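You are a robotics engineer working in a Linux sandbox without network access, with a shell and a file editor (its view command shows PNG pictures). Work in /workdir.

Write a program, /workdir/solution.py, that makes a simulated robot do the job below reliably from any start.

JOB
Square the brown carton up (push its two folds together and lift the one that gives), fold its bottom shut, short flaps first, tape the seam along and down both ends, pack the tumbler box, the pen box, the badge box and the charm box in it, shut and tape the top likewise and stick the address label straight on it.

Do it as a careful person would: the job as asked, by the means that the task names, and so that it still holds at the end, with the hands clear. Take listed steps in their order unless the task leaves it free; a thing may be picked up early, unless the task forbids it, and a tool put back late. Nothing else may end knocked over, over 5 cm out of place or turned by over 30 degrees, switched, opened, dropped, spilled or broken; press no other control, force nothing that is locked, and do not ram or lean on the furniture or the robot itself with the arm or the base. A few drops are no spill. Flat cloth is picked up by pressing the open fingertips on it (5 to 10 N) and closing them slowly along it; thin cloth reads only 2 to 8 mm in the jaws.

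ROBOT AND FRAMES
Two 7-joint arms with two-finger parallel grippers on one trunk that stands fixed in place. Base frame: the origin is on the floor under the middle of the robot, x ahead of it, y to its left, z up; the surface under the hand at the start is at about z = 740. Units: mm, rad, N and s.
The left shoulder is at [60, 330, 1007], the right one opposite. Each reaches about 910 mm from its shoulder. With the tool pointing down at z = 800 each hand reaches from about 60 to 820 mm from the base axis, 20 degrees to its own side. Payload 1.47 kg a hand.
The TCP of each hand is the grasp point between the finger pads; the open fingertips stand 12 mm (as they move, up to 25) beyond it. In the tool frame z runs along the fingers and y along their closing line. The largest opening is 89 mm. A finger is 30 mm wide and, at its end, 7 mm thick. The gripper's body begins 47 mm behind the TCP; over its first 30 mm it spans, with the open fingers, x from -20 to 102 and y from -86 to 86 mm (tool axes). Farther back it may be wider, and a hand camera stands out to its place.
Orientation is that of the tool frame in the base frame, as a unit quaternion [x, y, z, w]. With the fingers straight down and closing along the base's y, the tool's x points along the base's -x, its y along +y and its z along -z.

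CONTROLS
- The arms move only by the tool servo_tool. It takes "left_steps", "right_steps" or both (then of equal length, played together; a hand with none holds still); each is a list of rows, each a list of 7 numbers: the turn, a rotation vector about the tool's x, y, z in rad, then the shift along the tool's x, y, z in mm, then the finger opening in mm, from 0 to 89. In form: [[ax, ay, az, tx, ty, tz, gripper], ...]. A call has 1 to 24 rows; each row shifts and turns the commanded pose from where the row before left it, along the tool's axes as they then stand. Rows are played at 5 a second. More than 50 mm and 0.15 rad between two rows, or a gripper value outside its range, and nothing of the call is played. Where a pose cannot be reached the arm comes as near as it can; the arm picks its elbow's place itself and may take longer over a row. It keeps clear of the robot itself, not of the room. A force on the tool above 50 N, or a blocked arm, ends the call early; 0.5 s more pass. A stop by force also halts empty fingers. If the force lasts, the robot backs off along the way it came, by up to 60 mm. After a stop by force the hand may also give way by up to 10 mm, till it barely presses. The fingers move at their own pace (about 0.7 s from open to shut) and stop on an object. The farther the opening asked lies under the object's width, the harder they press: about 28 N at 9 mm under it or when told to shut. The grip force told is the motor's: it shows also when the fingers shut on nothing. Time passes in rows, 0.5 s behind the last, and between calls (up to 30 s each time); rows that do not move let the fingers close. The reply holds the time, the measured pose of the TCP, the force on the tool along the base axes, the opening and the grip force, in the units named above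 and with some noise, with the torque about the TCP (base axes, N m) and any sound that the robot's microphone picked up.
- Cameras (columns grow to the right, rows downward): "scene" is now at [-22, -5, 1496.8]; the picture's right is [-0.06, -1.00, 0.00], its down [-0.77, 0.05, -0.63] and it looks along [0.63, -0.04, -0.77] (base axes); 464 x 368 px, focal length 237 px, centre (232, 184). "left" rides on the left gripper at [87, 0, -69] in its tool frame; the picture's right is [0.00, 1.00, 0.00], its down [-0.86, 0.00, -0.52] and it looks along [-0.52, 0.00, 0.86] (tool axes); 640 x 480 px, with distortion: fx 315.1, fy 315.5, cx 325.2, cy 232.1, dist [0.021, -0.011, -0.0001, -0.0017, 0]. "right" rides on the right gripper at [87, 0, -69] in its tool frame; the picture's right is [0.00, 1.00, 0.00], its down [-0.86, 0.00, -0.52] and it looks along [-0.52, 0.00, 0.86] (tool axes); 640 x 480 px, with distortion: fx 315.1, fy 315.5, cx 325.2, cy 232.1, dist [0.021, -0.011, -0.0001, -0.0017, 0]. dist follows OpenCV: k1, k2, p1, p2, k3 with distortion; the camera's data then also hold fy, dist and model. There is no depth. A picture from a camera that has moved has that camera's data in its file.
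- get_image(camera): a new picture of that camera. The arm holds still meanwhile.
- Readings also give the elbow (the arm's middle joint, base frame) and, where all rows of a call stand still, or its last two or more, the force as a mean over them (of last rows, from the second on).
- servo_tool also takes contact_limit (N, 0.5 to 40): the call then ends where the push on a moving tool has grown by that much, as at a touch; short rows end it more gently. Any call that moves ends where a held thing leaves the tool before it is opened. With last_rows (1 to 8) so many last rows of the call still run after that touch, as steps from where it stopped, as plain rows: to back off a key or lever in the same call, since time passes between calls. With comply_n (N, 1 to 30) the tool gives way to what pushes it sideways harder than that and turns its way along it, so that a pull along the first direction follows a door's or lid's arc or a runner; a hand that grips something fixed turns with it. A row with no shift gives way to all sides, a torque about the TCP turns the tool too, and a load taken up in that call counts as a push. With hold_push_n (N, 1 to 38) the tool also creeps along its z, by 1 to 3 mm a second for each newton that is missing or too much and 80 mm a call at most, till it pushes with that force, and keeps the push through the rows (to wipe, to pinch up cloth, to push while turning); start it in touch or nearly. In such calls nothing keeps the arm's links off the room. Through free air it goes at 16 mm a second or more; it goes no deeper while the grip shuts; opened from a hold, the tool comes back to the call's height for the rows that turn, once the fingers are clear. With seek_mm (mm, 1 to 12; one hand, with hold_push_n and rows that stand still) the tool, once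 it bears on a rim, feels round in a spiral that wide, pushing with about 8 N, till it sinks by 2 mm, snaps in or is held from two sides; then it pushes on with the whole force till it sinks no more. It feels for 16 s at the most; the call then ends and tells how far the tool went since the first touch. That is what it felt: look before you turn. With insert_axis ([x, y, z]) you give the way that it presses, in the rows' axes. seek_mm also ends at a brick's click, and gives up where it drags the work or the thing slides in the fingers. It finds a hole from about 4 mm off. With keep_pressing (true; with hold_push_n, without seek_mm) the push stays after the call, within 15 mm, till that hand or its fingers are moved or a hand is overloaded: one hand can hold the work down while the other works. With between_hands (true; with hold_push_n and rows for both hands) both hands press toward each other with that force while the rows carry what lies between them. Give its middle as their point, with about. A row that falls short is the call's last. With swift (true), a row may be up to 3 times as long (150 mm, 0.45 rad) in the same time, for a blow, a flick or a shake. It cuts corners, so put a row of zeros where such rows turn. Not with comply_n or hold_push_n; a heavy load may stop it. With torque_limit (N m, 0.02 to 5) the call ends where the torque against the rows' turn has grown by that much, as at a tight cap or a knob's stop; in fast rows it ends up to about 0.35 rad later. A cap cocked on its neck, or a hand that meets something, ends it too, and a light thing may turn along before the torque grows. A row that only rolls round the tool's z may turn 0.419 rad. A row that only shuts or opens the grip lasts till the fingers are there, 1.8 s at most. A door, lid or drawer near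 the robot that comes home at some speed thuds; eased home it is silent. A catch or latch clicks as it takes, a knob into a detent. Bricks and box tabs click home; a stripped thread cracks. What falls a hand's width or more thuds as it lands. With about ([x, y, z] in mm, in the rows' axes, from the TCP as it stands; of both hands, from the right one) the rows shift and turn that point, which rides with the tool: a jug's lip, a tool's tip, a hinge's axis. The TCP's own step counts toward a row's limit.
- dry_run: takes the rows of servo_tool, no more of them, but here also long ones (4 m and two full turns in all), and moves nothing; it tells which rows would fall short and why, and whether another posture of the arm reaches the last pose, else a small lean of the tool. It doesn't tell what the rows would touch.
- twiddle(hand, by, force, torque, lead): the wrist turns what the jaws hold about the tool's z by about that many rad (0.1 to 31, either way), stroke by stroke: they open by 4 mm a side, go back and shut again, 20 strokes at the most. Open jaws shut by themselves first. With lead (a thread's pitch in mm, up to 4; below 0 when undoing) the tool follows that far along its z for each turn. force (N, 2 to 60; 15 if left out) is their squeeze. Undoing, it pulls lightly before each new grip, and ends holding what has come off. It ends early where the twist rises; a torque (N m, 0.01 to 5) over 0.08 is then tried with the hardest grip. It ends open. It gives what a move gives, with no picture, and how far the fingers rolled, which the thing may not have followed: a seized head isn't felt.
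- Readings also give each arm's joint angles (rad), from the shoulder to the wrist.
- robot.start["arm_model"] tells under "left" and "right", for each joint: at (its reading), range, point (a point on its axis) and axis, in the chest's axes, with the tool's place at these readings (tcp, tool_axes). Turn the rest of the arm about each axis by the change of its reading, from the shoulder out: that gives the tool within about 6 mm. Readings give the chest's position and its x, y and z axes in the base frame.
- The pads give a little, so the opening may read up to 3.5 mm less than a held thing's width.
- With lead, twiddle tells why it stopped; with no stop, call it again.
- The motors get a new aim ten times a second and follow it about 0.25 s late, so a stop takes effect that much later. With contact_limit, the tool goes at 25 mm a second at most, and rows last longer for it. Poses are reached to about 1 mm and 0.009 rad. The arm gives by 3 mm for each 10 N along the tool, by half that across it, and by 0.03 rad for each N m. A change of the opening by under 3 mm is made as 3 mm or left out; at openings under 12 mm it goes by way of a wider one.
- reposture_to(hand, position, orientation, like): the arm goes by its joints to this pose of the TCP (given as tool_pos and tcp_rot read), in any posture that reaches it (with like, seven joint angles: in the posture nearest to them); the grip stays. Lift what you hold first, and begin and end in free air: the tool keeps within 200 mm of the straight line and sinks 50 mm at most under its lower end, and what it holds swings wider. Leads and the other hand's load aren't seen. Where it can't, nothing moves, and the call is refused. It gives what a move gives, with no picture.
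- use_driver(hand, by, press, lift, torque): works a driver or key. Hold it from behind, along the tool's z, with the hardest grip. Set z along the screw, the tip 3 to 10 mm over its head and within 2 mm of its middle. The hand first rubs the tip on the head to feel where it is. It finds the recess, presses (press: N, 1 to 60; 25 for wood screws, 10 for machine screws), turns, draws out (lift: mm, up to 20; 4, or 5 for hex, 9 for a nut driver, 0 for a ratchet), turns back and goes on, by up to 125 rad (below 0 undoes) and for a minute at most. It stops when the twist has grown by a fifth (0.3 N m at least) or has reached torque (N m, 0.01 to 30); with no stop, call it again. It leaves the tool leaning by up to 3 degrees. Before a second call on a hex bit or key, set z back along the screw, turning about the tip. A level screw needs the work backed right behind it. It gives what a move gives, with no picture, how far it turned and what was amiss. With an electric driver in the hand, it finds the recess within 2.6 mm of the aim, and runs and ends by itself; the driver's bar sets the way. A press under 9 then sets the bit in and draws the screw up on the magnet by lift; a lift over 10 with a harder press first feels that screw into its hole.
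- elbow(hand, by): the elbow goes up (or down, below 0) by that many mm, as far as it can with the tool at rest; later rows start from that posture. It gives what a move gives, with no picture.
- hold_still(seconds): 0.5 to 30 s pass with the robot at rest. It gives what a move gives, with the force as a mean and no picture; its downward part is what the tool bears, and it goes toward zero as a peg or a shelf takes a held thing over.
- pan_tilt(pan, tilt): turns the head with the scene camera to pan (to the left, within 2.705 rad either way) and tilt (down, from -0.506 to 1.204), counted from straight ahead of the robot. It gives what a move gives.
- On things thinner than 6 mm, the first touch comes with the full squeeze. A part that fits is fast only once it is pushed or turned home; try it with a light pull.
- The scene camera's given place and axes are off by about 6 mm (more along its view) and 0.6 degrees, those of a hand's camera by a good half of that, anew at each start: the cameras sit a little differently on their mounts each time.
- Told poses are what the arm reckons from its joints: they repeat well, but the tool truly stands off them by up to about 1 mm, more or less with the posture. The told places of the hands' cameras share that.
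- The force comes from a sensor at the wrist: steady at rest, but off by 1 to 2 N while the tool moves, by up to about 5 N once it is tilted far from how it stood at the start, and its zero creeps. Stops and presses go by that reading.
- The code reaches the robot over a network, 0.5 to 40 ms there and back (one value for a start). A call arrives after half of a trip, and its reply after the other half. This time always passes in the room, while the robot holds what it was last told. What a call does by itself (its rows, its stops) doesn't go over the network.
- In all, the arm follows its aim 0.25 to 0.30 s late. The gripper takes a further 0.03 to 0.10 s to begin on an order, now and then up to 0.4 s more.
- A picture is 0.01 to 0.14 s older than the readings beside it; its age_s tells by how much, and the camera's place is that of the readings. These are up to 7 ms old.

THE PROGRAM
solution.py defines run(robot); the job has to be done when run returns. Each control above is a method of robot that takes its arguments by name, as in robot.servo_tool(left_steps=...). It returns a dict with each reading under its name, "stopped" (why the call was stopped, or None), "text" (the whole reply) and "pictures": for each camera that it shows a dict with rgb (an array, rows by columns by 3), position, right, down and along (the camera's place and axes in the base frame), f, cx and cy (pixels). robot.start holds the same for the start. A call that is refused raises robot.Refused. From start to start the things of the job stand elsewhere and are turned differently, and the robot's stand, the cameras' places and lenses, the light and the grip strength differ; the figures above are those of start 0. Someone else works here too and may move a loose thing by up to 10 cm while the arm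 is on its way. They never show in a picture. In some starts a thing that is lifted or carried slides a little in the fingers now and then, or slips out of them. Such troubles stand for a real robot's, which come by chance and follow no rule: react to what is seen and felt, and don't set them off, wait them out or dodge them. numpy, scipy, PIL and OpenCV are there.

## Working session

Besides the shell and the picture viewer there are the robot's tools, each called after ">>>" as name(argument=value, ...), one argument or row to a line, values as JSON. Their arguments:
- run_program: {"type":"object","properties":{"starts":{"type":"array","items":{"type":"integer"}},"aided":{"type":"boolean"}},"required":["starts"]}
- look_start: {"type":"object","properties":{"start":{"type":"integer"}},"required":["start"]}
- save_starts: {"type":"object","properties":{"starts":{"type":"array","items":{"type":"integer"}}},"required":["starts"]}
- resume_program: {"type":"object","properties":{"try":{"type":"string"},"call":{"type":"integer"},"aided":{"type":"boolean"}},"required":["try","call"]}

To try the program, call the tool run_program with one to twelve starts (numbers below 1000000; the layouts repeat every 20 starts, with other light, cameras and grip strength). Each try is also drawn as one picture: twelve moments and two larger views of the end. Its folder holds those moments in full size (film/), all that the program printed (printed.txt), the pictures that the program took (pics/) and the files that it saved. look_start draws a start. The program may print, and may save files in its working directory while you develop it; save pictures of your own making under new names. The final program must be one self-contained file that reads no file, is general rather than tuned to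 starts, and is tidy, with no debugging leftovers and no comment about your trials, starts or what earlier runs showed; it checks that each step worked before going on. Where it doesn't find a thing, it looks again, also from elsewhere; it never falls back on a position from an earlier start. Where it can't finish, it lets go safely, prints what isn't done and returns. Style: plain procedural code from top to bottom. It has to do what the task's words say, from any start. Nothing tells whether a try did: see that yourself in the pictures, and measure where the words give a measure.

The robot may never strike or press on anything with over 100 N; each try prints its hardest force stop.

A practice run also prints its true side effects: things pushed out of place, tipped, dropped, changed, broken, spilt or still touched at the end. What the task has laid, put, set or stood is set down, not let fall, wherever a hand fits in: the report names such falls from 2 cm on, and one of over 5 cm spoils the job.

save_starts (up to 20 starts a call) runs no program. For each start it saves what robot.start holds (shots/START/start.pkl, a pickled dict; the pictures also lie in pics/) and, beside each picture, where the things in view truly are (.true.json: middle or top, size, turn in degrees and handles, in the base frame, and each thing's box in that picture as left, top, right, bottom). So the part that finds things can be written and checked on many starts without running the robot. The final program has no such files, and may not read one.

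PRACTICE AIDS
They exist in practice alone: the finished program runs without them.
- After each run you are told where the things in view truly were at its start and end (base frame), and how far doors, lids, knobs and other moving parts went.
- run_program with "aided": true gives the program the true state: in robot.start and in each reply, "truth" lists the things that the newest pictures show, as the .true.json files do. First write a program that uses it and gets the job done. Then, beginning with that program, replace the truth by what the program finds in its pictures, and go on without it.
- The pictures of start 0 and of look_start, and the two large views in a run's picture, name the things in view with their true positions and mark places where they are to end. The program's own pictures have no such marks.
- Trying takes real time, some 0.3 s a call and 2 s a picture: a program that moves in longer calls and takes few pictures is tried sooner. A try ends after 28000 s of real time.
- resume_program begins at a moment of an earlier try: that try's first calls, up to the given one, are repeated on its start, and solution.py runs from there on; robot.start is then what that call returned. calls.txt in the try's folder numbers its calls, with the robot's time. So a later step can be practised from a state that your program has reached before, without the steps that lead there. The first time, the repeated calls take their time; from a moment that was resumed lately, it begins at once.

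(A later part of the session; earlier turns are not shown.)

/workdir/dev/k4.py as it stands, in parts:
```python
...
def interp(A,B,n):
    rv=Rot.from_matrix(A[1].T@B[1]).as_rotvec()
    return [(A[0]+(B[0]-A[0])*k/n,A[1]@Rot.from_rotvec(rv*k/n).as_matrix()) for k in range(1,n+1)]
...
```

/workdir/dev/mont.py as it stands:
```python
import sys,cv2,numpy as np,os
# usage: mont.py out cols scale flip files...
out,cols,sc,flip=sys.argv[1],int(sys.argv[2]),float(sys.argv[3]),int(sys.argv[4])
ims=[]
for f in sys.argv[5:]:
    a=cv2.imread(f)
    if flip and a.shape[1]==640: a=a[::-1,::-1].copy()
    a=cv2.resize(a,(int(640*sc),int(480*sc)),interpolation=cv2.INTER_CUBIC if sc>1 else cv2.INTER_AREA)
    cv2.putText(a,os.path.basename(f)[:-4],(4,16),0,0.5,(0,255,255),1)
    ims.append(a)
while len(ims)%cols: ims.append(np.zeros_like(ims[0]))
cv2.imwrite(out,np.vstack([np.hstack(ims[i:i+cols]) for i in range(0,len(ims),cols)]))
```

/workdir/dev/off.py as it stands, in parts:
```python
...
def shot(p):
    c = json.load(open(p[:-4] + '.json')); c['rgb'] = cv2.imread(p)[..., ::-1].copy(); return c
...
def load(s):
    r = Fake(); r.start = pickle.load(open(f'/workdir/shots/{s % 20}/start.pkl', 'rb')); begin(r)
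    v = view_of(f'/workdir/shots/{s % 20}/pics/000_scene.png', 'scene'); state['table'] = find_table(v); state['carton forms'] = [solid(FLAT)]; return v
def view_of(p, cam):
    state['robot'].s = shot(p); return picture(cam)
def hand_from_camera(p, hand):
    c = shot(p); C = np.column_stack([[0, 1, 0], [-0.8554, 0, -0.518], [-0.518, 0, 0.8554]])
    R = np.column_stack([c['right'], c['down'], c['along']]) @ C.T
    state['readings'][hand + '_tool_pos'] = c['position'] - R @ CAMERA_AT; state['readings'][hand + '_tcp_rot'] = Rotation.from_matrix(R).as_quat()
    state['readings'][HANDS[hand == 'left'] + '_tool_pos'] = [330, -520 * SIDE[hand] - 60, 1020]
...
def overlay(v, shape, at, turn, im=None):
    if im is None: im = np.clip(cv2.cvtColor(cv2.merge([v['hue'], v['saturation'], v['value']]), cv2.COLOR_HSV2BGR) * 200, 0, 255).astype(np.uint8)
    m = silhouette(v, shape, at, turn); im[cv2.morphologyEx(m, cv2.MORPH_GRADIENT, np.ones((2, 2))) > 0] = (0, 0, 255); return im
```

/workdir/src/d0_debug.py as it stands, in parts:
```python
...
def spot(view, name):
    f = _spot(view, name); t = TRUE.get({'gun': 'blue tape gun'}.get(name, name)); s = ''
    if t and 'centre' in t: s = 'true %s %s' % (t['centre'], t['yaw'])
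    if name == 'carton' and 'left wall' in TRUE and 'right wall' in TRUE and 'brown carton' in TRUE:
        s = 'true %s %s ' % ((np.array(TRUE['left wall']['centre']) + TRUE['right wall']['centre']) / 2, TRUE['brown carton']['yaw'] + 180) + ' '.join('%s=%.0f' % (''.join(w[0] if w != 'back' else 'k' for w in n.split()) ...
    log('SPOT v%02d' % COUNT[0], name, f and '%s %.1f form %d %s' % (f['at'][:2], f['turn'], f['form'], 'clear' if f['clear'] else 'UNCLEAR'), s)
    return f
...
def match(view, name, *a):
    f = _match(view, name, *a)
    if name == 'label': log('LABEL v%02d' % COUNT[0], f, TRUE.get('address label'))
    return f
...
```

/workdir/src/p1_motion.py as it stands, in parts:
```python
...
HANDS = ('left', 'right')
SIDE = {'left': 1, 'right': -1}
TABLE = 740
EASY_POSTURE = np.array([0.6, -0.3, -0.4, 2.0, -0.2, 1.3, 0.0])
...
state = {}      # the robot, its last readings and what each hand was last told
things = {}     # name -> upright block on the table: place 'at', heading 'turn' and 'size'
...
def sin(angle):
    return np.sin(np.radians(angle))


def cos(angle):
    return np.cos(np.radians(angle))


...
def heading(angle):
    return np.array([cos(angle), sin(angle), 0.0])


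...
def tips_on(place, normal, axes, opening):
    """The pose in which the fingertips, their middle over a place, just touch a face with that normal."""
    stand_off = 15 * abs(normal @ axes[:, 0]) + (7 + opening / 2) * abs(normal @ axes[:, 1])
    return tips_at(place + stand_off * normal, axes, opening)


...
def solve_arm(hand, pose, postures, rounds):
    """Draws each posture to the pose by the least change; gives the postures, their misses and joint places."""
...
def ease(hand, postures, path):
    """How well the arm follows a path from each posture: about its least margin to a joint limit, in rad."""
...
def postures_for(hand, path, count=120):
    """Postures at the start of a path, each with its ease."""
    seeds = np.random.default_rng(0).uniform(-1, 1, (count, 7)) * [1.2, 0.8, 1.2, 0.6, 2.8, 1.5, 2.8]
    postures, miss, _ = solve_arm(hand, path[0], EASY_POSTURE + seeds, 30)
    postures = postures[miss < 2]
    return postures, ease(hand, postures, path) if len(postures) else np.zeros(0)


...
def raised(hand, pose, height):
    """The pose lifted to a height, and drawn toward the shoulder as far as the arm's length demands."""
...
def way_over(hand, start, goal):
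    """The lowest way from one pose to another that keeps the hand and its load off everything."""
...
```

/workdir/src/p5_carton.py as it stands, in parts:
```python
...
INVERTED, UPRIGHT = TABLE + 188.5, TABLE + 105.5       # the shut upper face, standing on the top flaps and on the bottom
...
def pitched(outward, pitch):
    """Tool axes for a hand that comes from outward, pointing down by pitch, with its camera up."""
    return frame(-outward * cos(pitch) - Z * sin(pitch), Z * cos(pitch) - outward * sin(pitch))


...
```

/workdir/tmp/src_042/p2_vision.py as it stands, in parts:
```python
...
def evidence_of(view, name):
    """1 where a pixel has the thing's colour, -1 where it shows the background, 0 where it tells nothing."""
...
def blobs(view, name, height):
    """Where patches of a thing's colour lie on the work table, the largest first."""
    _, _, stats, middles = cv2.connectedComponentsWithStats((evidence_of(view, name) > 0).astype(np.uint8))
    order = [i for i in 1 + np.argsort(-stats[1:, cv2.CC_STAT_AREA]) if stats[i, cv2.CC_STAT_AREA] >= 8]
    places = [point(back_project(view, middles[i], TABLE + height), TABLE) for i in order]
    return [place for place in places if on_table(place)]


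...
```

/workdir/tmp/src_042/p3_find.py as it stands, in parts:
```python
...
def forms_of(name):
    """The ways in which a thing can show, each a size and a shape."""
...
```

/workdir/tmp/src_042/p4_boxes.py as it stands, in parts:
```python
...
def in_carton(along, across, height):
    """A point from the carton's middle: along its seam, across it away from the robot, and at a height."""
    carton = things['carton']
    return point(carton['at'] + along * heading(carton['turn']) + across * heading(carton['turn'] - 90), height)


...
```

```bash
cd /workdir; grep -n -B6 -A10 "dry_run" runs/040_start3/solution.py | head -70; grep -n -B3 -A6 "dry_run" dev/r4.py dev/e18.py | head -70; grep -h -i -A2 "would\|posture of" runs/022_start0/printed.txt runs/03*/log.txt runs/*/printed.txt | grep -v "would not" | cut -c1-500 | head -20
```

```text
274-            for a, b in zip(poses, poses[1:])]
275-
276-
277-def can_follow(paths):
278-    """Asks the robot whether the arms, as they stand, get along their paths without meeting a limit or each other."""
279-    rows = {hand + '_steps': rows_of([aim(hand), *path]) for hand, path in paths.items()}
280:    return 'fall short' not in state['robot'].dry_run(**rows)['text']
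281-
282-
283-def move(paths, step=40, twist=7.5, **limits):
284-    """Takes one hand or both through their lists of poses. Gives why it was stopped, or None."""
285-    poses = {hand: [aim(hand)] for hand in paths}
286-    for goals in zip(*paths.values()):
287-        count = max(rows_needed(poses[hand][-1], goal, step, twist) for hand, goal in zip(paths, goals))
288-        for hand, goal in zip(paths, goals):
289-            poses[hand] += between(poses[hand][-1], goal, count)
290-    for first in range(0, min(map(len, poses.values())) - 1, 24):
dev/r4.py-1-def dry(hand, poses):
dev/r4.py:2:    return state['robot'].dry_run(**{hand + '_steps': rows_of([aim(hand), *poses])})['text'][:200].replace('\n', ' | ')
dev/r4.py-3-def joints(): return reading('right', 'joint angles').round(2).tolist(), reading('right', 'elbow').round().tolist()
dev/r4.py-4-def run(robot):
dev/r4.py-5-    begin(robot); survey()
dev/r4.py-6-    take_gun(); go('right', raised('right', aim('right'), 1000), carrying_pose(), step=30); measure_slip(); log(joints())
dev/r4.py-7-    carton = things['carton']; things['carton'] = block((500, -230), 120, (247, 177, 20))
dev/r4.py-8-    log('travel', travel('right', *stroke_path(INVERTED))); measure_slip(); log(joints())
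--
dev/e18.py-15-        T = [gun_pose(c + s * t + dz * Z, t, a) for s, dz, a in [(-155,-42,84),(-135,0,78),(-40,12,70),(40,12,60),(120,12,48),(135,0,45),(135,-45,45)]]
dev/e18.py-16-        print('---', delta, az, c)
dev/e18.py-17-        reach('right', *G(200)[:2])
dev/e18.py:18:        t0 = time.time(); r = robot.dry_run(right_steps=rows_of('right', T)); print(time.time() - t0, r['text'][-500:], list(r))
dev/e18.py-19-        for i, w in enumerate(T):
dev/e18.py-20-            go(right=w); print(S['r']['right_joint angles'], S['r']['right_elbow'], S['r']['clock'])
dev/e18.py-21-        go(right=[gun_pose(c + 120 * t + 60 * Z, t, 60), gun_pose(c - 150 * t + 60 * Z, t, 80), G(200)]); print('back', S['r']['right_joint angles'])
36 out right hand would fall short: row 1, 2, 3, 4, 5, 6, 7, 8, 9, 10, 11, 12 (row 1: the arm would meet the robot's body; short by 94.0 mm and 0.244 rad; no clear posture reaches the last pose from here; it does with the tool turned by [-0.052, -0.244, -0.035] rad about the base axes)
36 -x right hand would fall short: row 1, 2, 3, 4, 5, 6, 7, 8, 9, 10, 11, 12 (row 1: the arm would meet the robot's body; short by 97.0 mm and 0.244 rad; another posture of the arm reaches the last pose)
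36 +z right hand would fall short: row 1, 2, 3, 4, 5, 6, 7, 8, 9, 10, 11, 12 (row 1: the arm would meet the robot's body; short by 76.0 mm and 0.244 rad; another posture of the arm reaches the last pose)
42 change_posture<change_posture r [ 586 -371 1191] F[-0.1 -0.3 -0.4] w0.0  
42 POSTURE right [-0.3 -1.3  1.4  2.5  0.2  0.5  3.1] [ 1.1 -0.6 -0.8  2.5  0.6 -0.6  0.8] 
--
57 out right hand would fall short: row 3, 6, 7, 8, 9, 10, 11, 12 (row 3: the arm would meet the robot's body; short by 9.0 mm and 0.0 rad; another posture of the arm reaches the last pose)
57 -x every row is in reach
57 +z every row is in reach
--
82 out right hand would fall short: row 11, 12 (row 11: the arm would meet the robot's body; short by 10.0 mm and 0.0 rad; another posture of the arm reaches the last pose)
82 -x every row is in reach
82 +z every row is in reach
--
209   up ([-0.45, 0.45, -0.18, 1.36, -1.77, -1.5, -0.8], [213.0, -414.0, 1248.0]) right hand would fall short: row 1, 2, 18, 19, 20, 21, 22, 23 (row 1: joint 6 at its end (1 is at the shoulder); short by 65.0 mm and 0.0 rad; another posture of the arm reaches the last pose)
209   ease -115.33
211    4 [-0.62, 1.15, -0.2, 0.42, -1.68, -1.62, -0.59] [289.0, -505.0, 1081.0] model [-0.6, 1.28, -0.25, 0.61, -1.62, -1.59, -0.9] the right arm fell short
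--
394   up ([-0.43, 0.48, -0.2, 1.6, -1.73, -1.45, -1.08], [221.0, -416.0, 1242.0]) right hand would fall short: row 1, 2 (row 1: the arm is stretched; short by 39.0 mm and 0.0 rad; another posture of the arm reaches the last pose)
394   ease -3.01
```

```bash
cd /workdir; grep -n "can_follow" runs/040_start3/solution.py runs/041_start2/solution.py runs/038_start1/solution.py| cut -c1-220; grep -n -A22 "^def travel" runs/040_start3/solution.py; grep -h -i "DRY\|follow" runs/03[6-9]*/log.txt runs/040*/log.txt | cut -c1-260 | head -40; echo; grep -h -B1 -A1 "fell short" runs/03[6-9]*/log.txt runs/04*/log.txt | grep -v "^--" | cut -c1-230 | head -60
```

```text
runs/040_start3/solution.py:277:def can_follow(paths):
runs/040_start3/solution.py:1515:        if can_follow('right', stroke_path(top)):
runs/040_start3/solution.py:1771:for n in KEEP + ('plan_drag', 'raise_fold', 'turn_carton', 'true_up_camera', 'fold_short_flaps', 'fold_long_flaps', 'bridge_flaps', 'take_gun', 'run_tape', 'poise_gun', 'lay_gun_down', 'k
runs/038_start1/solution.py:277:def can_follow(hand, path):
runs/038_start1/solution.py:1496:        if can_follow('right', stroke_path(top)):
runs/038_start1/solution.py:1752:for n in KEEP + ('plan_drag', 'raise_fold', 'turn_carton', 'true_up_camera', 'fold_short_flaps', 'fold_long_flaps', 'bridge_flaps', 'take_gun', 'run_tape', 'poise_gun', 'lay_gun_down', 'k
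423:def travel(hand, *path):
424-    """Brings the hand through free air to the first pose of a path, in a posture that can follow the rest.
425-
426-    Gives why it was stopped, or None.
427-    """
428-    path, stopped = list(path), 'short'
429-    way = way_over(hand, aim(hand), path[0])
430-    here = reading(hand, 'joint angles')[None]
431-    if ease(hand, here, way + path[1:])[0] > 0.12:
432-        stopped = go(hand, *way[1:])
433-        if not stopped and ease(hand, reading(hand, 'joint angles')[None], path)[0] < 0.08:
434-            stopped = 'short'
435-    tried = []
436-    for _ in range(2):
437-        if stopped and 'short' in stopped:
438-            stopped = change_posture(hand, path, tried)
439-    return stopped
440-
441-
442-def raise_elbow(hand):
443-    note(state['robot'].elbow(hand=hand, by=300))
444-
445-
398 == can_follow right
398    -> can_follow False
400 == can_follow right
400    -> can_follow False
406 == can_follow right
406    -> can_follow False
346 == can_follow right
346    -> can_follow False
351 == can_follow right
351    -> can_follow False
356 == can_follow right
356    -> can_follow False
358 == can_follow right
358    -> can_follow False
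361 == can_follow right
361    -> can_follow False
509 == can_follow right
509    -> can_follow False
511 == can_follow right
511    -> can_follow False
516 == can_follow right
516    -> can_follow False
614 == can_follow right
614    -> can_follow False
618 == can_follow right
618    -> can_follow False
623 == can_follow right
623    -> can_follow False
626 == can_follow right
626    -> can_follow False
629 == can_follow right
629    -> can_follow False
370 == can_follow right
370    -> can_follow False
376 == can_follow right
376    -> can_follow False
381 == can_follow right
381    -> can_follow False
386 == can_follow right
386    -> can_follow False

34    [-0.41, -1.34, 1.07, 2.49, 0.81, 0.66, 2.55] 
36    [-0.32, -1.34, 1.37, 2.5, 0.23, 0.52, 3.06] the right arm fell short
36 wrist [106.2  93.7 987.8] [-191.9 -192.1 1083.9]
23 SPOT v04 label block [672.6  31.8] 156.2 form 0 clear true [667.0, 34.0, 785.0] -115.0
25 travel<look l [568  97 974] F[-0.2 -0.6  0.3] w88.8  STOP the left arm fell short
25    joints [[0.75, -0.01, -0.25, 2.47, 0.34, -0.17, -0.3]] [array([ 501.4,   77.5, 1071.6])] 29]
448    -> roll 20.0
450 round_corner<run_tape r [ 422    7 1067] F[-1.   5.1 -2.4] w22.4 g28 : rip STOP the right arm fell short
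450    joints [[-0.51, -0.98, 1.32, 2.27, 3.01, -0.07, 0.34]] [array([ 400.4,   46.3, 1037.2])] 8]
heard: rip
450 RAISED run_tape RuntimeError('a move was stopped: the right arm fell short')
450 == lift_gun 928.5
451 back_off<lift_gun r [ 422    7 1067] F[-1.1  5.  -2.3] w22.4 g28  STOP the right arm fell short
451    joints [[-0.51, -0.98, 1.32, 2.27, 3.01, -0.07, 0.34]] [array([ 400.4,   46.3, 1081.9])] 8]
452 back_off<lift_gun r [ 422    7 1067] F[-1.1  5.3 -2.1] w22.4 g28  STOP the right arm fell short
452    joints [[-0.51, -0.98, 1.32, 2.27, 3.01, -0.07, 0.34]] [array([ 400.4,   46.3, 1081.9])] 8]
452 back_off<lift_gun r [ 422    7 1067] F[-1.2  5.1 -2.4] w22.4 g28  STOP the right arm fell short
452    joints [[-0.51, -0.98, 1.32, 2.27, 3.01, -0.07, 0.34]] [array([ 400.4,   46.3, 1145.9])] 8]
131    22 [-0.26, -1.83, 1.88, 2.48, 2.41, 0.06, 1.34] [-197.0, -210.0, 917.0] model [-0.32, -1.7, 1.77, 2.41, 2.96, -0.01, 0.62] 
133    24 [-0.29, -1.88, 1.52, 2.55, 1.87, 0.33, 1.62] [-194.0, -201.0, 920.0] model [-0.3, -1.49, 1.51, 2.46, 2.02, 0.0, 1.23] the right arm fell short
138 run<<module> r [ 583 -376 1194] F[-0.1 -0.5 -0.1] w0.0  
209   ease -115.33
211    4 [-0.62, 1.15, -0.2, 0.42, -1.68, -1.62, -0.59] [289.0, -505.0, 1081.0] model [-0.6, 1.28, -0.25, 0.61, -1.62, -1.59, -0.9] the right arm fell short
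215    8 [-0.33, 0.38, -0.34, 1.62, -1.81, -1.24, -1.52] [199.0, -396.0, 1262.0] model [-0.71, 2.06, -0.21, -0.05, -1.82, -1.66, 0.55] 
222    18 [-0.48, -1.04, 0.8, 2.38, -2.11, -0.46, -1.1] [-131.0, -188.0, 1186.0] model [-0.48, -1.04, 0.8, 2.37, -2.13, -0.47, -1.09] 
224    22 [-0.52, -1.25, 0.98, 2.38, -2.12, -0.45, -1.03] [-151.0, -157.0, 1126.0] model [-0.57, -1.94, 1.32, 2.17, -2.15, -0.66, -0.69] the right arm fell short
224    24 [-0.52, -1.25, 0.98, 2.38, -2.12, -0.45, -1.03] [-151.0, -157.0, 1126.0] model [-0.69, -1.69, 1.04, 1.99, -2.31, -0.75, -0.85] the right arm fell short
228 run<<module> r [ 583 -377 1194] F[ 0.2 -0.3 -0.2] w0.0  
394   ease -3.01
397    4 [-0.63, 1.31, -0.2, 0.46, -1.68, -1.59, -0.78] [293.0, -513.0, 1034.0] model [-0.62, 1.47, -0.27, 0.51, -1.59, -1.56, -0.99] the right arm fell short
400    8 [-0.62, 0.43, 0.01, 1.8, -1.81, -1.09, -1.76] [199.0, -429.0, 1251.0] model [-0.8, 2.06, -0.26, -0.05, -1.78, -1.66, 0.82] 
528 back_off<lift_gun r [ 299   74 1088] F[-0.1 -0.6 -4. ] w30.8 g26 : snap 
528 lift_gun<tape_seam r [ 330   24 1119] F[-0.2 -0.8 -3.7] w30.8 g26  STOP the right arm fell short
528    joints [[1.54, -0.22, -0.05, 2.28, -1.34, 1.53, 0.76]] [array([ 566.8, -353.8, 1188.7])] 62]
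532 back_off<lift_gun r [ 349   64 1085] F[-0.1 -0.4 -3.2] w22.1 g28  
533 lift_gun<tape_seam r [ 370   27 1108] F[-0.4 -0.5 -3.2] w22.1 g28  STOP the right arm fell short
533    joints [[1.62, -0.15, -0.24, 2.26, -1.42, 1.49, 0.76]] [array([ 608.3, -369.7, 1188.7])] 9]
696 back_off<lift_gun r [ 357   65 1085] F[-0.3 -0.1 -3.4] w22.1 g27  
697 lift_gun<tape_seam r [ 376   30 1107] F[-0.4 -0.2 -3.4] w22.1 g28  STOP the right arm fell short
697    joints [[1.67, -0.13, -0.3, 2.24, -1.43, 1.49, 0.76]] [array([ 610.9, -371.3, 1188.7])] 9]
740 fold_short_flaps<fold_flaps l [393 -96 910] F[-1.7  1.   0.3] w50.0 r [ 545 -366  910] F[ 0.2 -0.3  0. ] w49.6  
743 fold_short_flaps<fold_flaps l [ 418 -144  898] F[-2.9  2.5  2.5] w50.0 r [ 517 -315  896] F[ 1.5 -4.   2.9] w50.0  STOP the left arm fell short
743    joints [[3.06, -1.07, -1.6, 2.04, 1.28, -0.89, -1.96], [1.92, -0.96, -1.83, 1.78, -0.24, 1.43, -1.9]] [array([ 428.1, -160.7,  868.5]), array([ 508.8, -301.3,  868.5])] 97]
```

```bash
cd /workdir/dev; cat off.py; cat > g4.py <<'E'
exec(open('off.py').read())
def vw(p):
    c=shot(p); state['white'][c['camera']]=np.array(c['white']); hand_from_camera(p,c['camera']) if c['camera'] in HANDS else 0; return view_of(p,c['camera'])
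load(10); ims=[]
for p in sys.argv[1:]:
    v=vw('../runs/%s.png'%p); name='label block'
    sizes, shapes = zip(*forms_of(name))
    for pl in blobs(v,name,46)[:5]:
        m=match(v,name,shapes,pl,range(0,180,45)); print(p,pl,m['at'],'%.1f seen %.2f sum %.0f'%(m['turn'],m['seen'],m['sum']),m['whole'])
    f=spot(v,name)
    e=evidence_of(v,name); ims.append(np.hstack([overlay(v,shapes[0],f['at'],f['turn']),cv2.cvtColor((127+127*e).astype(np.uint8),cv2.COLOR_GRAY2BGR)]))
ims.append(np.hstack([cv2.imread('../runs/044_start10/s1024_wrapped_left.png'),cv2.imread('../runs/044_start10/s1036_wrapped_left.png')]))
cv2.imwrite('../tmp/m.png',cv2.resize(np.vstack(ims),None,fx=0.7,fy=0.7))
E
python3 g4.py 044_start10/v04 044_start10/v41 044_start10/v43
```

```text
import json, glob, sys, time, pickle, os
for f in sorted(glob.glob('/workdir/src/p[1-8]_*.py')): exec(open(f).read())
np.set_printoptions(precision=1, suppress=True, linewidth=200)
def shot(p):
    c = json.load(open(p[:-4] + '.json')); c['rgb'] = cv2.imread(p)[..., ::-1].copy(); return c
class Fake:
    def get_image(self, camera): return {'pictures': {camera: self.s}}
def load(s):
    r = Fake(); r.start = pickle.load(open(f'/workdir/shots/{s % 20}/start.pkl', 'rb')); begin(r)
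    v = view_of(f'/workdir/shots/{s % 20}/pics/000_scene.png', 'scene'); state['table'] = find_table(v); state['carton forms'] = [solid(FLAT)]; return v
def view_of(p, cam):
    state['robot'].s = shot(p); return picture(cam)
def hand_from_camera(p, hand):
    c = shot(p); C = np.column_stack([[0, 1, 0], [-0.8554, 0, -0.518], [-0.518, 0, 0.8554]])
    R = np.column_stack([c['right'], c['down'], c['along']]) @ C.T
    state['readings'][hand + '_tool_pos'] = c['position'] - R @ CAMERA_AT; state['readings'][hand + '_tcp_rot'] = Rotation.from_matrix(R).as_quat()
    state['readings'][HANDS[hand == 'left'] + '_tool_pos'] = [330, -520 * SIDE[hand] - 60, 1020]
def truth(s):
    return {t['name']: t for f in glob.glob('/workdir/shots/%d/pics/*.true.json' % s) for t in json.load(open(f))['things']}
def overlay(v, shape, at, turn, im=None):
    if im is None: im = np.clip(cv2.cvtColor(cv2.merge([v['hue'], v['saturation'], v['value']]), cv2.COLOR_HSV2BGR) * 200, 0, 255).astype(np.uint8)
    m = silhouette(v, shape, at, turn); im[cv2.morphologyEx(m, cv2.MORPH_GRADIENT, np.ones((2, 2))) > 0] = (0, 0, 255); return im
044_start10/v04 [789.1 404.2 740. ] [941.3 470.8 740. ] 90.0 seen -0.21 sum -1058 False
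044_start10/v04 [835.8  -9.3 740. ] [878.7 -21.9 740. ] 54.8 seen -0.25 sum -1169 True
044_start10/v04 [754.2 157.1 740. ] [739.6 109.7 740. ] 163.1 seen 0.71 sum 1257 True
044_start10/v04 [741.1  51.1 740. ] [739.7 109.5 740. ] 163.1 seen 0.71 sum 1252 True
044_start10/v04 [666.8 119.4 740. ] [739.6 109.6 740. ] -16.7 seen 0.70 sum 1257 True
044_start10/v41 [792.7 399.9 740. ] [858.8 468.5 740. ] 90.0 seen 0.23 sum 696 False
044_start10/v41 [856.9 422.9 740. ] [901.8 468.5 740. ] 90.2 seen 0.26 sum 700 False
044_start10/v41 [ 564.6 -111.4  740. ] [ 552.7 -211.6  740. ] 29.9 seen 0.45 sum 610 False
044_start10/v41 [758.9 156.4 740. ] [738.7 108.4 740. ] -17.1 seen 0.85 sum 1225 True
044_start10/v41 [737.3  54.2 740. ] [738.6 108.7 740. ] -17.9 seen 0.85 sum 1234 True
044_start10/v43 [661.2 392.5 740. ] [525.  460.4 740. ] 99.1 seen 0.49 sum 365 False
044_start10/v43 [719.6  64.3 740. ] [737.4 107.6 740. ] 162.7 seen 0.77 sum 2259 True
```

View /workdir/tmp/m.png

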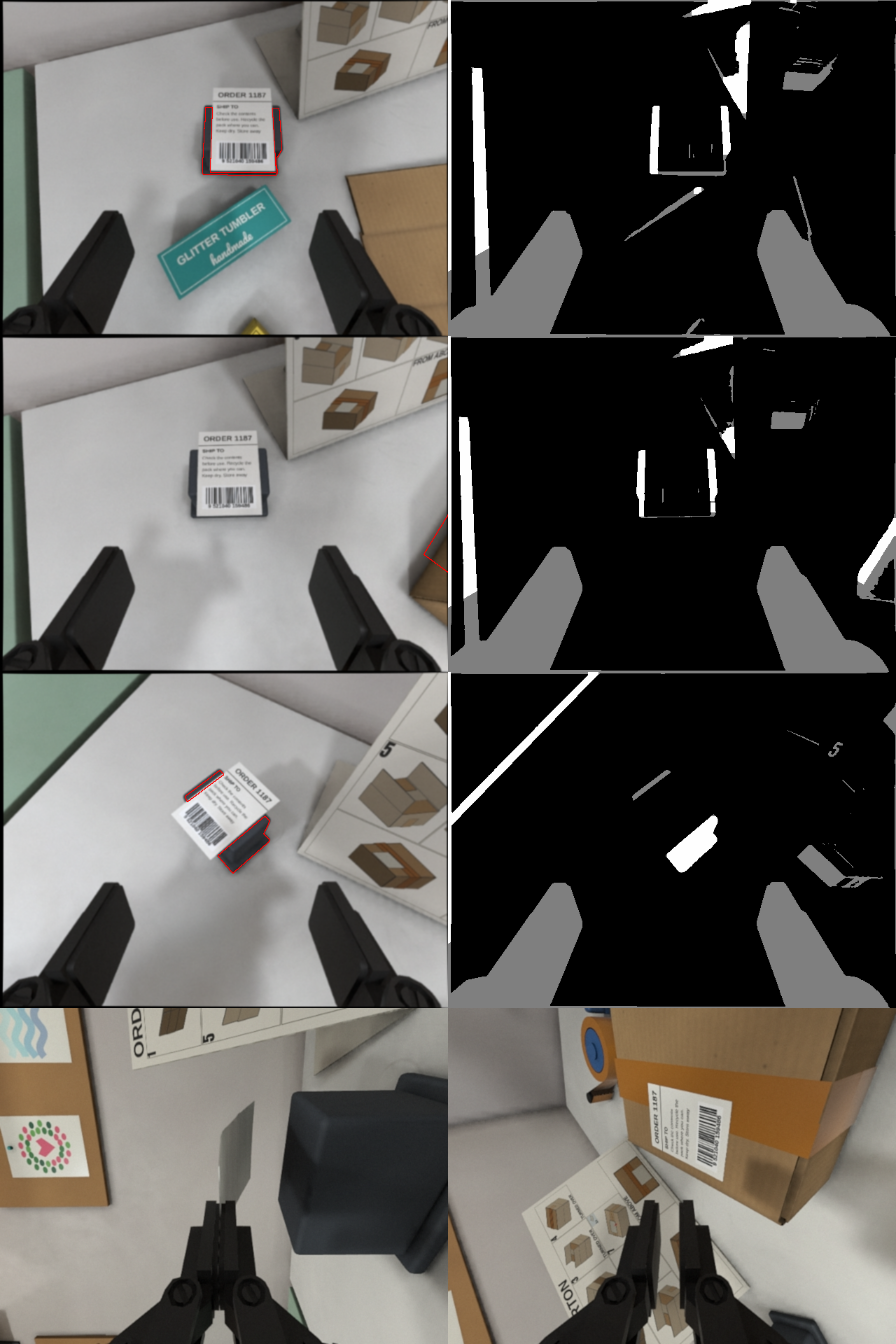

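```bash
cd /workdir/runs; grep -H "SPOT.*charm" 038_start1[24]/log.txt 038_start1/log.txt 038_start4/log.txt | cut -c1-130; grep -H "seize False" 0*/log.txt | head; ls 038_start12/ | grep -v "^v[0-9]"; cat 038_start12/printed.txt | head -5; for d in 038_start12 038_start14; do n=$(grep -n "seize False" $d/log.txt | head -1 | cut -d: -f1); [ -n "$n" ] && sed -n "$((n-14)),$((n+8))p" $d/log.txt | cut -c1-150; done
```

```text
038_start12/log.txt:11 SPOT v01 charm box [ 666.6 -139.6] 189.0 form 0 clear true [645.0, -147.0, 752.0] -173.0
038_start12/log.txt:29 SPOT v05 charm box [ 650.4 -148.4] 187.0 form 0 clear true [645.0, -147.0, 752.0] -173.0
038_start12/log.txt:41 SPOT v06 charm box [ 648.4 -149. ] 7.2 form 0 clear true [645.0, -147.0, 752.0] -173.0
038_start12/log.txt:70 SPOT v07 charm box [346.9 147.9] 0.7 form 0 clear true [341.0, 150.0, 752.0] 0.0
038_start12/log.txt:953 SPOT v62 charm box [342.  149.3] 0.0 form 0 clear true [341.0, 150.0, 752.0] 0.0
038_start14/log.txt:10 SPOT v01 charm box [762.  206.7] -6.1 form 0 clear true [748.0, 191.0, 752.0] -9.0
038_start14/log.txt:27 SPOT v05 charm box [749.1 191.7] 172.1 form 0 clear true [748.0, 191.0, 752.0] -9.0
038_start14/log.txt:757 SPOT v45 charm box [748.8 190.5] 171.5 form 0 clear true [748.0, 191.0, 752.0] -9.0
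038_start14/log.txt:786 SPOT v46 charm box [464.6  60.3] 0.7 form 0 clear true [464.0, 62.0, 752.0] -180.0
038_start14/log.txt:795 SPOT v47 charm box [464.6  62.3] 1.1 form 0 clear true [464.0, 62.0, 752.0] -180.0
038_start1/log.txt:10 SPOT v01 charm box [487.9 130.8] 96.2 form 2 clear true [506.0, 130.0, 752.0] 2.0
038_start1/log.txt:48 SPOT v12 charm box [504.8 131.1] 2.5 form 0 clear true [506.0, 130.0, 752.0] 2.0
038_start4/log.txt:8 SPOT v01 charm box [621.7  38.7] -22.5 form 0 clear true [632.0, 43.0, 752.0] -25.0
038_start4/log.txt:26 SPOT v05 charm box [632.7  43.7] -25.2 form 0 clear true [632.0, 43.0, 752.0] -25.0
038_start12/log.txt:962    -> seize False
038_start14/log.txt:568    -> seize False
038_start14/log.txt:698    -> seize False
at0031_survey.pkl
at0033_choose_work_place.pkl
at0130_square_up.pkl
at0207_stand_carton.pkl
at0295_fold_flaps.pkl
at0741_tape_seam.pkl
at0789_flip_carton.pkl
at0858_pack.pkl
at0914_pack.pkl
at0950_pack.pkl
calls.txt
film
film.png
log.txt
pics
printed.txt
solution.py
A stroke of tape was broken off: a move was stopped: stopped in row 11 (right hand): the force on the tool passed its limit at 56 N (the readings are from after the stop); the commanded pose is now the measured one.
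A stroke of tape was broken off: a move was stopped: the right arm has no posture for its next move.
Stopped: the carton was not found. Not done: packing the boxes, folding the top, taping the top, sticking the label on.
946 back_off<carry r [ 465 -162 1029] F[-0.1 -0.8 -0.2] w65.1  
946 == inside badge box
948 travel<look r [ 454 -240 1089] F[-0.5 -0.4  0. ] w88.8  
948    -> inside True
950 == pack charm box 74 777.0
950 == carry charm box right (0, 15, 0) 960 41.0
950 == seize right charm box (0, 15, 0)
953 travel<seize r [385 148 878] F[-0.1 -1.1 -0.2] w69.9  
953 SPOT v62 charm box [342.  149.3] 0.0 form 0 clear true [341.0, 150.0, 752.0] 0.0
955 seize<carry r [360 150 807] F[-0.1 -0.9 -0.1] w69.9  
957 seize<carry r [353 150 779] F[-0.2 -1.5  1.5] w69.9  STOP stopped in row 1 (right hand): the force on the tool changed by as much as was asked; th
958 set_jaws<seize r [353 150 779] F[-0.3 -1.4  1.5] w69.9  
961 back_off<seize r [381 150 883] F[-0.1 -0.9 -0.1] w69.9  
962 back_off<seize r [381 150 883] F[-0.1 -0.8 -0.2] w69.9  
962    -> seize False
962 == inside charm box
965 travel<look r [ 451 -242 1086] F[-0.4 -0.3 -0.2] w88.8  
965    -> inside False
966 travel<look r [ 451 -242 1136] F[-0.3 -0.3 -0.1] w88.8  
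966 SPOT v64 carton [ 502.1 -228.6] 119.1 form 0 UNCLEAR true [ 501.5 -230.   792. ] 119.0 kbf=90 ktf=1 kw=90 ftf=-0 lbf=90 ltf=-0 lw=90 rtf=-0 rw=90
967 travel<look r [ 450 -241 1136] F[-0.2 -0.3  0. ] w88.8  
967 SPOT v65 carton [ 502.  -228.7] 118.8 form 0 UNCLEAR true [ 501.5 -230.   792. ] 119.0 kbf=90 ktf=1 kw=90 ftf=-0 lbf=90 ltf=-0 lw=90 rtf=-0 rw=90
970 travel<look r [ 477 -276 1136] F[ 0.1  0.2 -0.1] w88.8  
554 travel<look r [ 481 -204 1140] F[0.  0.5 0.1] w88.9  
554 SPOT v29 carton [ 524.1 -192.5] -60.9 form 0 clear true [ 524.5 -195.   792. ] 119.0 kbf=90 ktf=1 kw=90 ftf=-0 lbf=90 ltf=0 lw=90 rtf=0 rw=90
556 == pack_boxes
556 == pack tumbler box -33 747
556 == move_aside tumbler box
556 == carry tumbler box left (0, 0, 0) 810 18
556 == seize left tumbler box (0, 0, 0)
560 travel<seize l [556 201 896] F[-0.2  0.  -0.2] w78.1  
560 SPOT v30 tumbler box [557.6 203.3] 197.2 form 0 clear true [556.0, 203.0, 768.0] -163.0
562 seize<carry l [559 203 839] F[ 0.2 -0.3  0.2] w78.1  
564 seize<carry l [559 203 812] F[-0.1 -0.4  2. ] w78.3  STOP stopped in row 2 (left hand): the force on the tool changed by as much as was asked; the
565 set_jaws<seize l [559 203 812] F[ 0.5 -0.6  2. ] w78.3  
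567 back_off<seize l [558 204 922] F[0.2 0.  0.1] w78.1  
568 back_off<seize l [558 204 921] F[0.2 0.1 0.1] w78.1  
568    -> seize False
570 travel<look l [ 506  217 1027] F[1.5 0.2 0.1] w88.9  
570 SPOT v31 tumbler box [610.1 278.4] 17.3 form 0 clear true [609.0, 277.0, 768.0] -163.0
572 travel<look l [ 557  284 1027] F[1.3 0.  0.1] w88.9  
572 SPOT v32 tumbler box [610.7 276.9] 17.3 form 0 clear true [609.0, 277.0, 768.0] -163.0
572 == move_aside tumbler box
572 == carry tumbler box left (0, 0, 0) 810 18
572 == seize left tumbler box (0, 0, 0)
575 travel<seize l [610 277 895] F[ 0.6 -0.2  0.2] w78.1  
```

```bash
cd /workdir/runs; sed -n '/^690 /,/^712 /p' 038_start14/log.txt | cut -c1-170 | head -30; grep -n "SPOT.*badge" 038_start14/log.txt | cut -c1-140; ls 038_start12/pics | tail -30 | tr '\n' ' '; grep -n "charm" 038_start12/log.txt | cut -c1-140 | tail -5; cd ../dev; python3 mont.py ../tmp/m.png 3 0.7 0 ../runs/038_start12/v6{2,3,4}.png ../runs/038_start14/v3{0,1,2}.png
```

```text
690 back_off<carry r [ 552 -217 1027] F[ 0.3  0.2 -0.1] w40.5  
690 == inside pen box
694 travel<look r [ 475 -210 1087] F[-0.2  0.8  0.1] w88.9  
694    -> inside True
695 == pack badge box 82 747
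695 == carry badge box right (0, 15, 0) 960 39.0
695 == seize right badge box (0, 15, 0)
698 travel<seize r [466  77 897] F[ 0.1  0.8 -0.4] w51.9  
698 SPOT v39 badge box [473.9  51.2] 20.4 form 0 clear true [474.0, 50.0, 755.0] 110.0
698    -> seize False
698 == inside badge box
702 travel<look r [ 475 -210 1088] F[-0.5  0.9  0.2] w88.9  
702    -> inside False
703 travel<look r [ 475 -210 1139] F[0.  0.7 0. ] w88.9  
703 SPOT v41 carton [ 523.3 -192.7] 119.2 form 0 clear true [ 524.5 -195.5  792. ] 119.0 kbf=90 ktf=1 kw=90 ftf=-0 lbf=90 ltf=0 lw=90 rtf=0 rw=90
706 travel<park r [ 332 -583 1017] F[-0.4  0.7  0. ] w88.9  
709 travel<look l [ 438   74 1001] F[ 1.8  0.1 -0.1] w88.9  
709 SPOT v42 badge box [474.9  48.5] 21.1 form 0 clear true [474.0, 50.0, 755.0] 110.0
709 == carry badge box right (0, 15, 0) 960 65.0
709 == seize right badge box (0, 15, 0)
713 travel<park l [ 330  459 1019] F[1.6 0.1 0.1] w88.9  
718 travel<seize r [507  60 876] F[0.6 0.4 0.3] w78.1  
718 SPOT v43 badge box [476.1  50.4] 19.5 form 0 clear true [474.0, 50.0, 755.0] 110.0
720 seize<carry r [490  54 808] F[0.9 0.2 0.2] w78.1  
722 seize<carry r [482  51 768] F[0.7 0.5 0. ] w78.1  
723 set_jaws<seize r [482  51 770] F[0.9 0.4 2.6] w54.3  
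724 seize<carry r [486  52 788] F[ 0.9  0.4 -0.3] w54.3  
726 seize<carry r [508  60 876] F[ 1.1  0.2 -0.7] w54.3  
726    -> seize True
729 travel<carry r [ 487 -128  989] F[0.5 0.5 0.2] w54.3  
10:10 SPOT v01 badge box [478.7  61.6] 109.9 form 1 clear true [474.0, 50.0, 755.0] 110.0
23:27 SPOT v05 badge box [480.1  46.3] 113.5 form 1 clear true [474.0, 50.0, 755.0] 110.0
405:698 SPOT v39 badge box [473.9  51.2] 20.4 form 0 clear true [474.0, 50.0, 755.0] 110.0
414:709 SPOT v42 badge box [474.9  48.5] 21.1 form 0 clear true [474.0, 50.0, 755.0] 110.0
419:718 SPOT v43 badge box [476.1  50.4] 19.5 form 0 clear true [474.0, 50.0, 755.0] 110.0
582_right.json 582_right.png 584_right.json 584_right.png 586_right.json 586_right.png 588_right.json 588_right.png 590_right.json 590_right.png 592_right.json 592_right.png 594_right.json 594_right.png 596_right.json 596_right.png 598_right.json 598_right.png 600_right.json 600_right.png 602_right.json 602_right.png 604_right.json 604_right.png 606_right.json 606_right.png 608_right.json 608_right.png 610_right.json 610_right.png 586:950 == pack charm box 74 777.0
587:950 == carry charm box right (0, 15, 0) 960 41.0
588:950 == seize right charm box (0, 15, 0)
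590:953 SPOT v62 charm box [342.  149.3] 0.0 form 0 clear true [341.0, 150.0, 752.0] 0.0
597:962 == inside charm box
```

View /workdir/tmp/m.png

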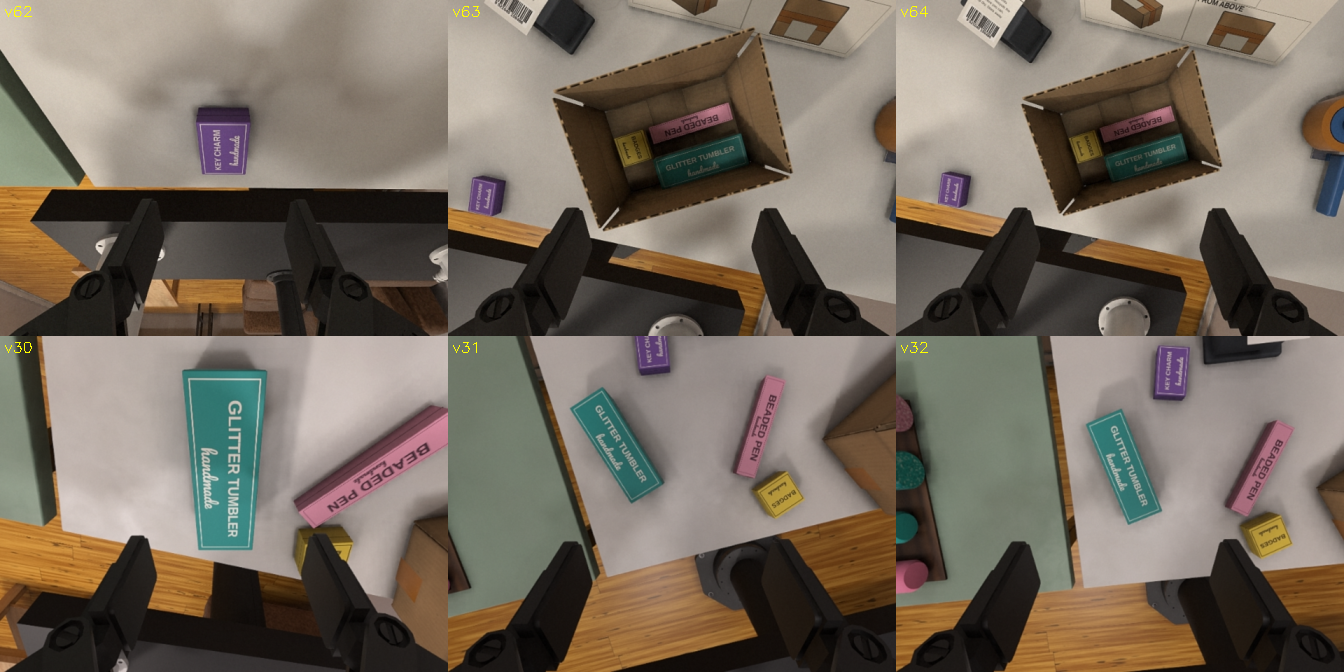

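```bash
cd /workdir/dev; cat > h9.py <<'E'
exec(open('off.py').read())
np.set_printoptions(precision=2)
load(11); d,t,f=pickle.load(open('../runs/044_start11/at0730_pack_boxes.pkl','rb')); state.update(d); things.update(t); state['fixtures']=f
top=UPRIGHT
def pose_of(hand, angle, gap=0):
    outward = SIDE[hand] * heading(things['carton']['turn'])
    along, normal = Z * cos(angle) - outward * sin(angle), outward * cos(angle) + Z * sin(angle)
    place = in_carton(121.7 * SIDE[hand], 0, top - 5.5) + 55 * along + (1.75 + gap) * normal
    return tips_on(place, normal, pitched(outward, np.interp(angle, [0, 90, 135], [42, 50, 62])), 50)
path=[pose_of('left',*s) for s in ((0, 25), (0,), (45,), (90,), (110,), (50,), (40, 100))]
q0=np.array([0.9,-1.6,-0.7,2.6,-1.,1.7,-0.6])
print('arrived',ease('left',solve_arm('left',path[0],np.array([[2.9,-0.2,-2.1,2.6,-0.3,-0.4,0.]]),10)[0],path))
entry=raised('left',path[0],TABLE+100+188); way=way_over('left',entry,path[0])
q,sc=postures_for('left',way+path[1:])
c=0.03*abs(q-q0).sum(1)+0.05*abs(q-EASY_POSTURE)[:,:4].sum(1)-sc
for i in np.argsort(c)[:14]: print(q[i],'%.2f %.2f'%(sc[i],c[i]))
print(len(q))
for i in np.argsort(abs(q-EASY_POSTURE)[:,:4].sum(1))[:8]: print('nat',q[i],'%.2f %.2f'%(sc[i],c[i]))
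E
python3 h9.py; cd ../runs; grep -h "POSTURE" 04[24]*/log.txt 038*/log.txt | grep left | cut -c1-110 | sed 's/.*\] \[/[/' | sort | head -70 | paste - - 
```

```text
arrived [-49.72]
[ 1.98 -0.52 -1.15  2.43 -1.12  0.22  0.65] 0.50 -0.19
[ 2.01 -0.56 -1.17  2.42 -1.18  0.25  0.69] 0.45 -0.14
[ 2.01 -0.56 -1.17  2.42 -1.18  0.26  0.69] 0.45 -0.14
[-0.36 -0.68  1.13  2.39  1.52  0.66 -1.24] 0.50 -0.08
[-0.43 -0.78  1.15  2.39  1.58  0.76 -1.24] 0.50 -0.08
[ 0.54 -0.26  0.43  2.45  1.01  0.17 -0.99] 0.35 -0.08
[ 0.52 -0.26  0.44  2.45  1.02  0.17 -0.99] 0.35 -0.08
[ 0.56 -0.26  0.41  2.45  1.    0.16 -0.98] 0.35 -0.07
[ 0.58 -0.26  0.39  2.45  0.98  0.16 -0.97] 0.34 -0.07
[ 0.6  -0.26  0.38  2.45  0.98  0.16 -0.96] 0.34 -0.07
[-0.54 -0.97  1.16  2.39  1.67  0.95 -1.23] 0.50 -0.07
[-0.66 -1.21  1.14  2.4   1.78  1.19 -1.19] 0.50 -0.06
[ 0.65 -0.25  0.32  2.46  0.94  0.14 -0.94] 0.32 -0.06
[ 0.47 -0.27  0.5   2.44  1.05  0.18 -1.01] 0.34 -0.05
105
nat [ 0.75 -0.03 -0.05  2.03 -2.47 -0.42  2.28] 0.03 0.29
nat [ 0.51 -0.03  0.18  2.03 -2.45 -0.42  2.25] 0.03 0.31
nat [ 1.27 -0.03 -0.55  2.02 -2.53 -0.41  2.33] 0.02 0.31
nat [ 1.31 -0.03 -0.59  2.02 -2.53 -0.41  2.34] 0.02 0.32
nat [ 0.61 -0.26  0.36  2.45  0.97  0.15 -0.96] -1.60 1.86
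nat [ 0.36 -0.03  0.33  2.03 -2.43 -0.43  2.24] 0.04 0.33
nat [ 0.6  -0.26  0.38  2.45  0.98  0.16 -0.96] 0.34 -0.07
nat [ 0.65 -0.25  0.32  2.46  0.94  0.14 -0.94] 0.32 -0.06
[ 0.   0.9  0.9  2.4 -0.3 -0.9 -1.4] 	[ 0.1 -0.   0.4  2.5  0.   0.7  0.5] 
[ 0.3  0.1 -0.   2.4  0.  -0.2 -0. ] 	[ 0.4  0.3 -0.1  2.   0.5 -0.1 -0.4] 
[ 0.4  0.7  0.4  2.2 -0.2 -1.  -1. ] 	[ 0.5  0.   0.4  2.   0.1  0.6 -0.2] 
[ 0.5  0.7  0.5  2.4 -0.1 -1.  -1.1] 	[ 0.5 -0.1  0.   2.3 -2.  -0.4  1.6] 
[ 0.5 -0.1  0.4  2.4  1.3  0.1 -1.3] 	[ 0.5 -1.3 -0.7  2.7 -0.7  1.3 -0.9] 
[ 0.5 -1.3 -0.7  2.7 -0.7  1.3 -0.9] 	[ 0.5 -1.3 -0.7  2.7 -0.7  1.3 -0.9] 
[ 0.5 -1.3 -0.7  2.7 -0.7  1.3 -0.9] 	[ 0.5 -1.3 -0.7  2.7 -0.7  1.3 -0.9] 
[ 0.5 -1.3 -0.7  2.7 -0.7  1.3 -0.9] 	[ 0.5 -1.3 -0.7  2.7 -0.8  1.3 -0.9] 
[ 0.5 -1.3 -0.7  2.7 -0.8  1.3 -0.9] 	[ 0.6  0.7  0.3  1.5 -0.1  0.6 -0.2] 
[ 0.6 -0.   0.4  2.1  0.1  0.5  1.4] 	[ 0.6 -0.  -0.   2.2 -2.  -0.4  1.7] 
[ 0.6 -0.  -0.2  1.9 -0.   0.8 -0. ] 	[ 0.6 -0.1  0.5  2.1  0.   0.5  1.5] 
[ 0.6 -0.2 -0.   2.1 -0.   0.8  0. ] 	[ 0.6 -0.2 -0.1  2.1 -0.   0.8  0. ] 
[ 0.6 -0.3 -0.2  2.2 -0.1  0.8  0.1] 	[ 0.6 -1.2 -0.1  2.8 -0.2  1.1  0.2] 
[ 0.7  0.1  0.2  1.9  0.1  0.6 -0.2] 	[ 0.7  0.2  0.2  1.8  0.1  0.6 -0.3] 
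[ 0.7 -0.1  0.4  2.2  0.1  0.5  1.5] 	[ 0.8  0.  -0.2  2.4  0.   0.7  2.2] 
[ 0.8  0.1  0.2  2.3  2.1  0.1 -2.2] 	[ 0.8  0.4 -0.1  1.7 -1.   1.   1.8] 
[ 0.9  0.5 -0.3  1.8  0.2  0.8  0.3] 	[ 0.9 -0.1  0.   2.4  1.2  0.1 -1.3] 
[ 0.9 -0.1 -0.1  2.4  1.2  0.2 -1.4] 	[ 1.   0.4 -0.8  1.9  0.4  1.   2.5] 
[ 1.1  0.1 -0.4  2.3  2.3  0.4  0.7] 	[ 1.1 -0.1 -0.1  2.1  0.   0.5  1.5] 
[ 1.2  0.2 -0.4  2.3  2.4  0.3  0.6] 	[ 2.5 -1.1 -1.6  2.  -1.1  1.3 -1.8] 
[ 2.9 -0.2 -2.1  2.6 -0.3 -0.4 -0. ] 	[-0.1  1.2  1.   1.9 -0.1 -0.5 -1.7] 
[-0.1  1.3  1.3  1.7  0.4 -0.  -2.4] 	[-0.8 -0.7  1.7  2.4  2.4  0.6  1.2] 
[-0.9 -0.7  1.8  2.4  2.3  0.7  1.2] 	[-1.  -0.5  1.6  1.9  0.8  0.8 -0.7] 
[-1.2 -0.7  1.7  1.7  1.1  1.  -0.8] 	[-1.3 -0.5  1.9  1.7  0.9  0.9 -0.7] 
[-1.5 -1.2  0.6  2.6  0.9  1.5 -2.3] 	[-1.5 -1.2  0.6  2.6  0.9  1.5 -2.3] 
[-1.8 -1.8  2.   2.2  0.5 -1.3 -0.2] 	[-2.  -1.5  0.7  2.6  1.1  1.9 -2.6] 
[0.6 0.1 0.  2.2 0.  0.8 2.7] 	
```

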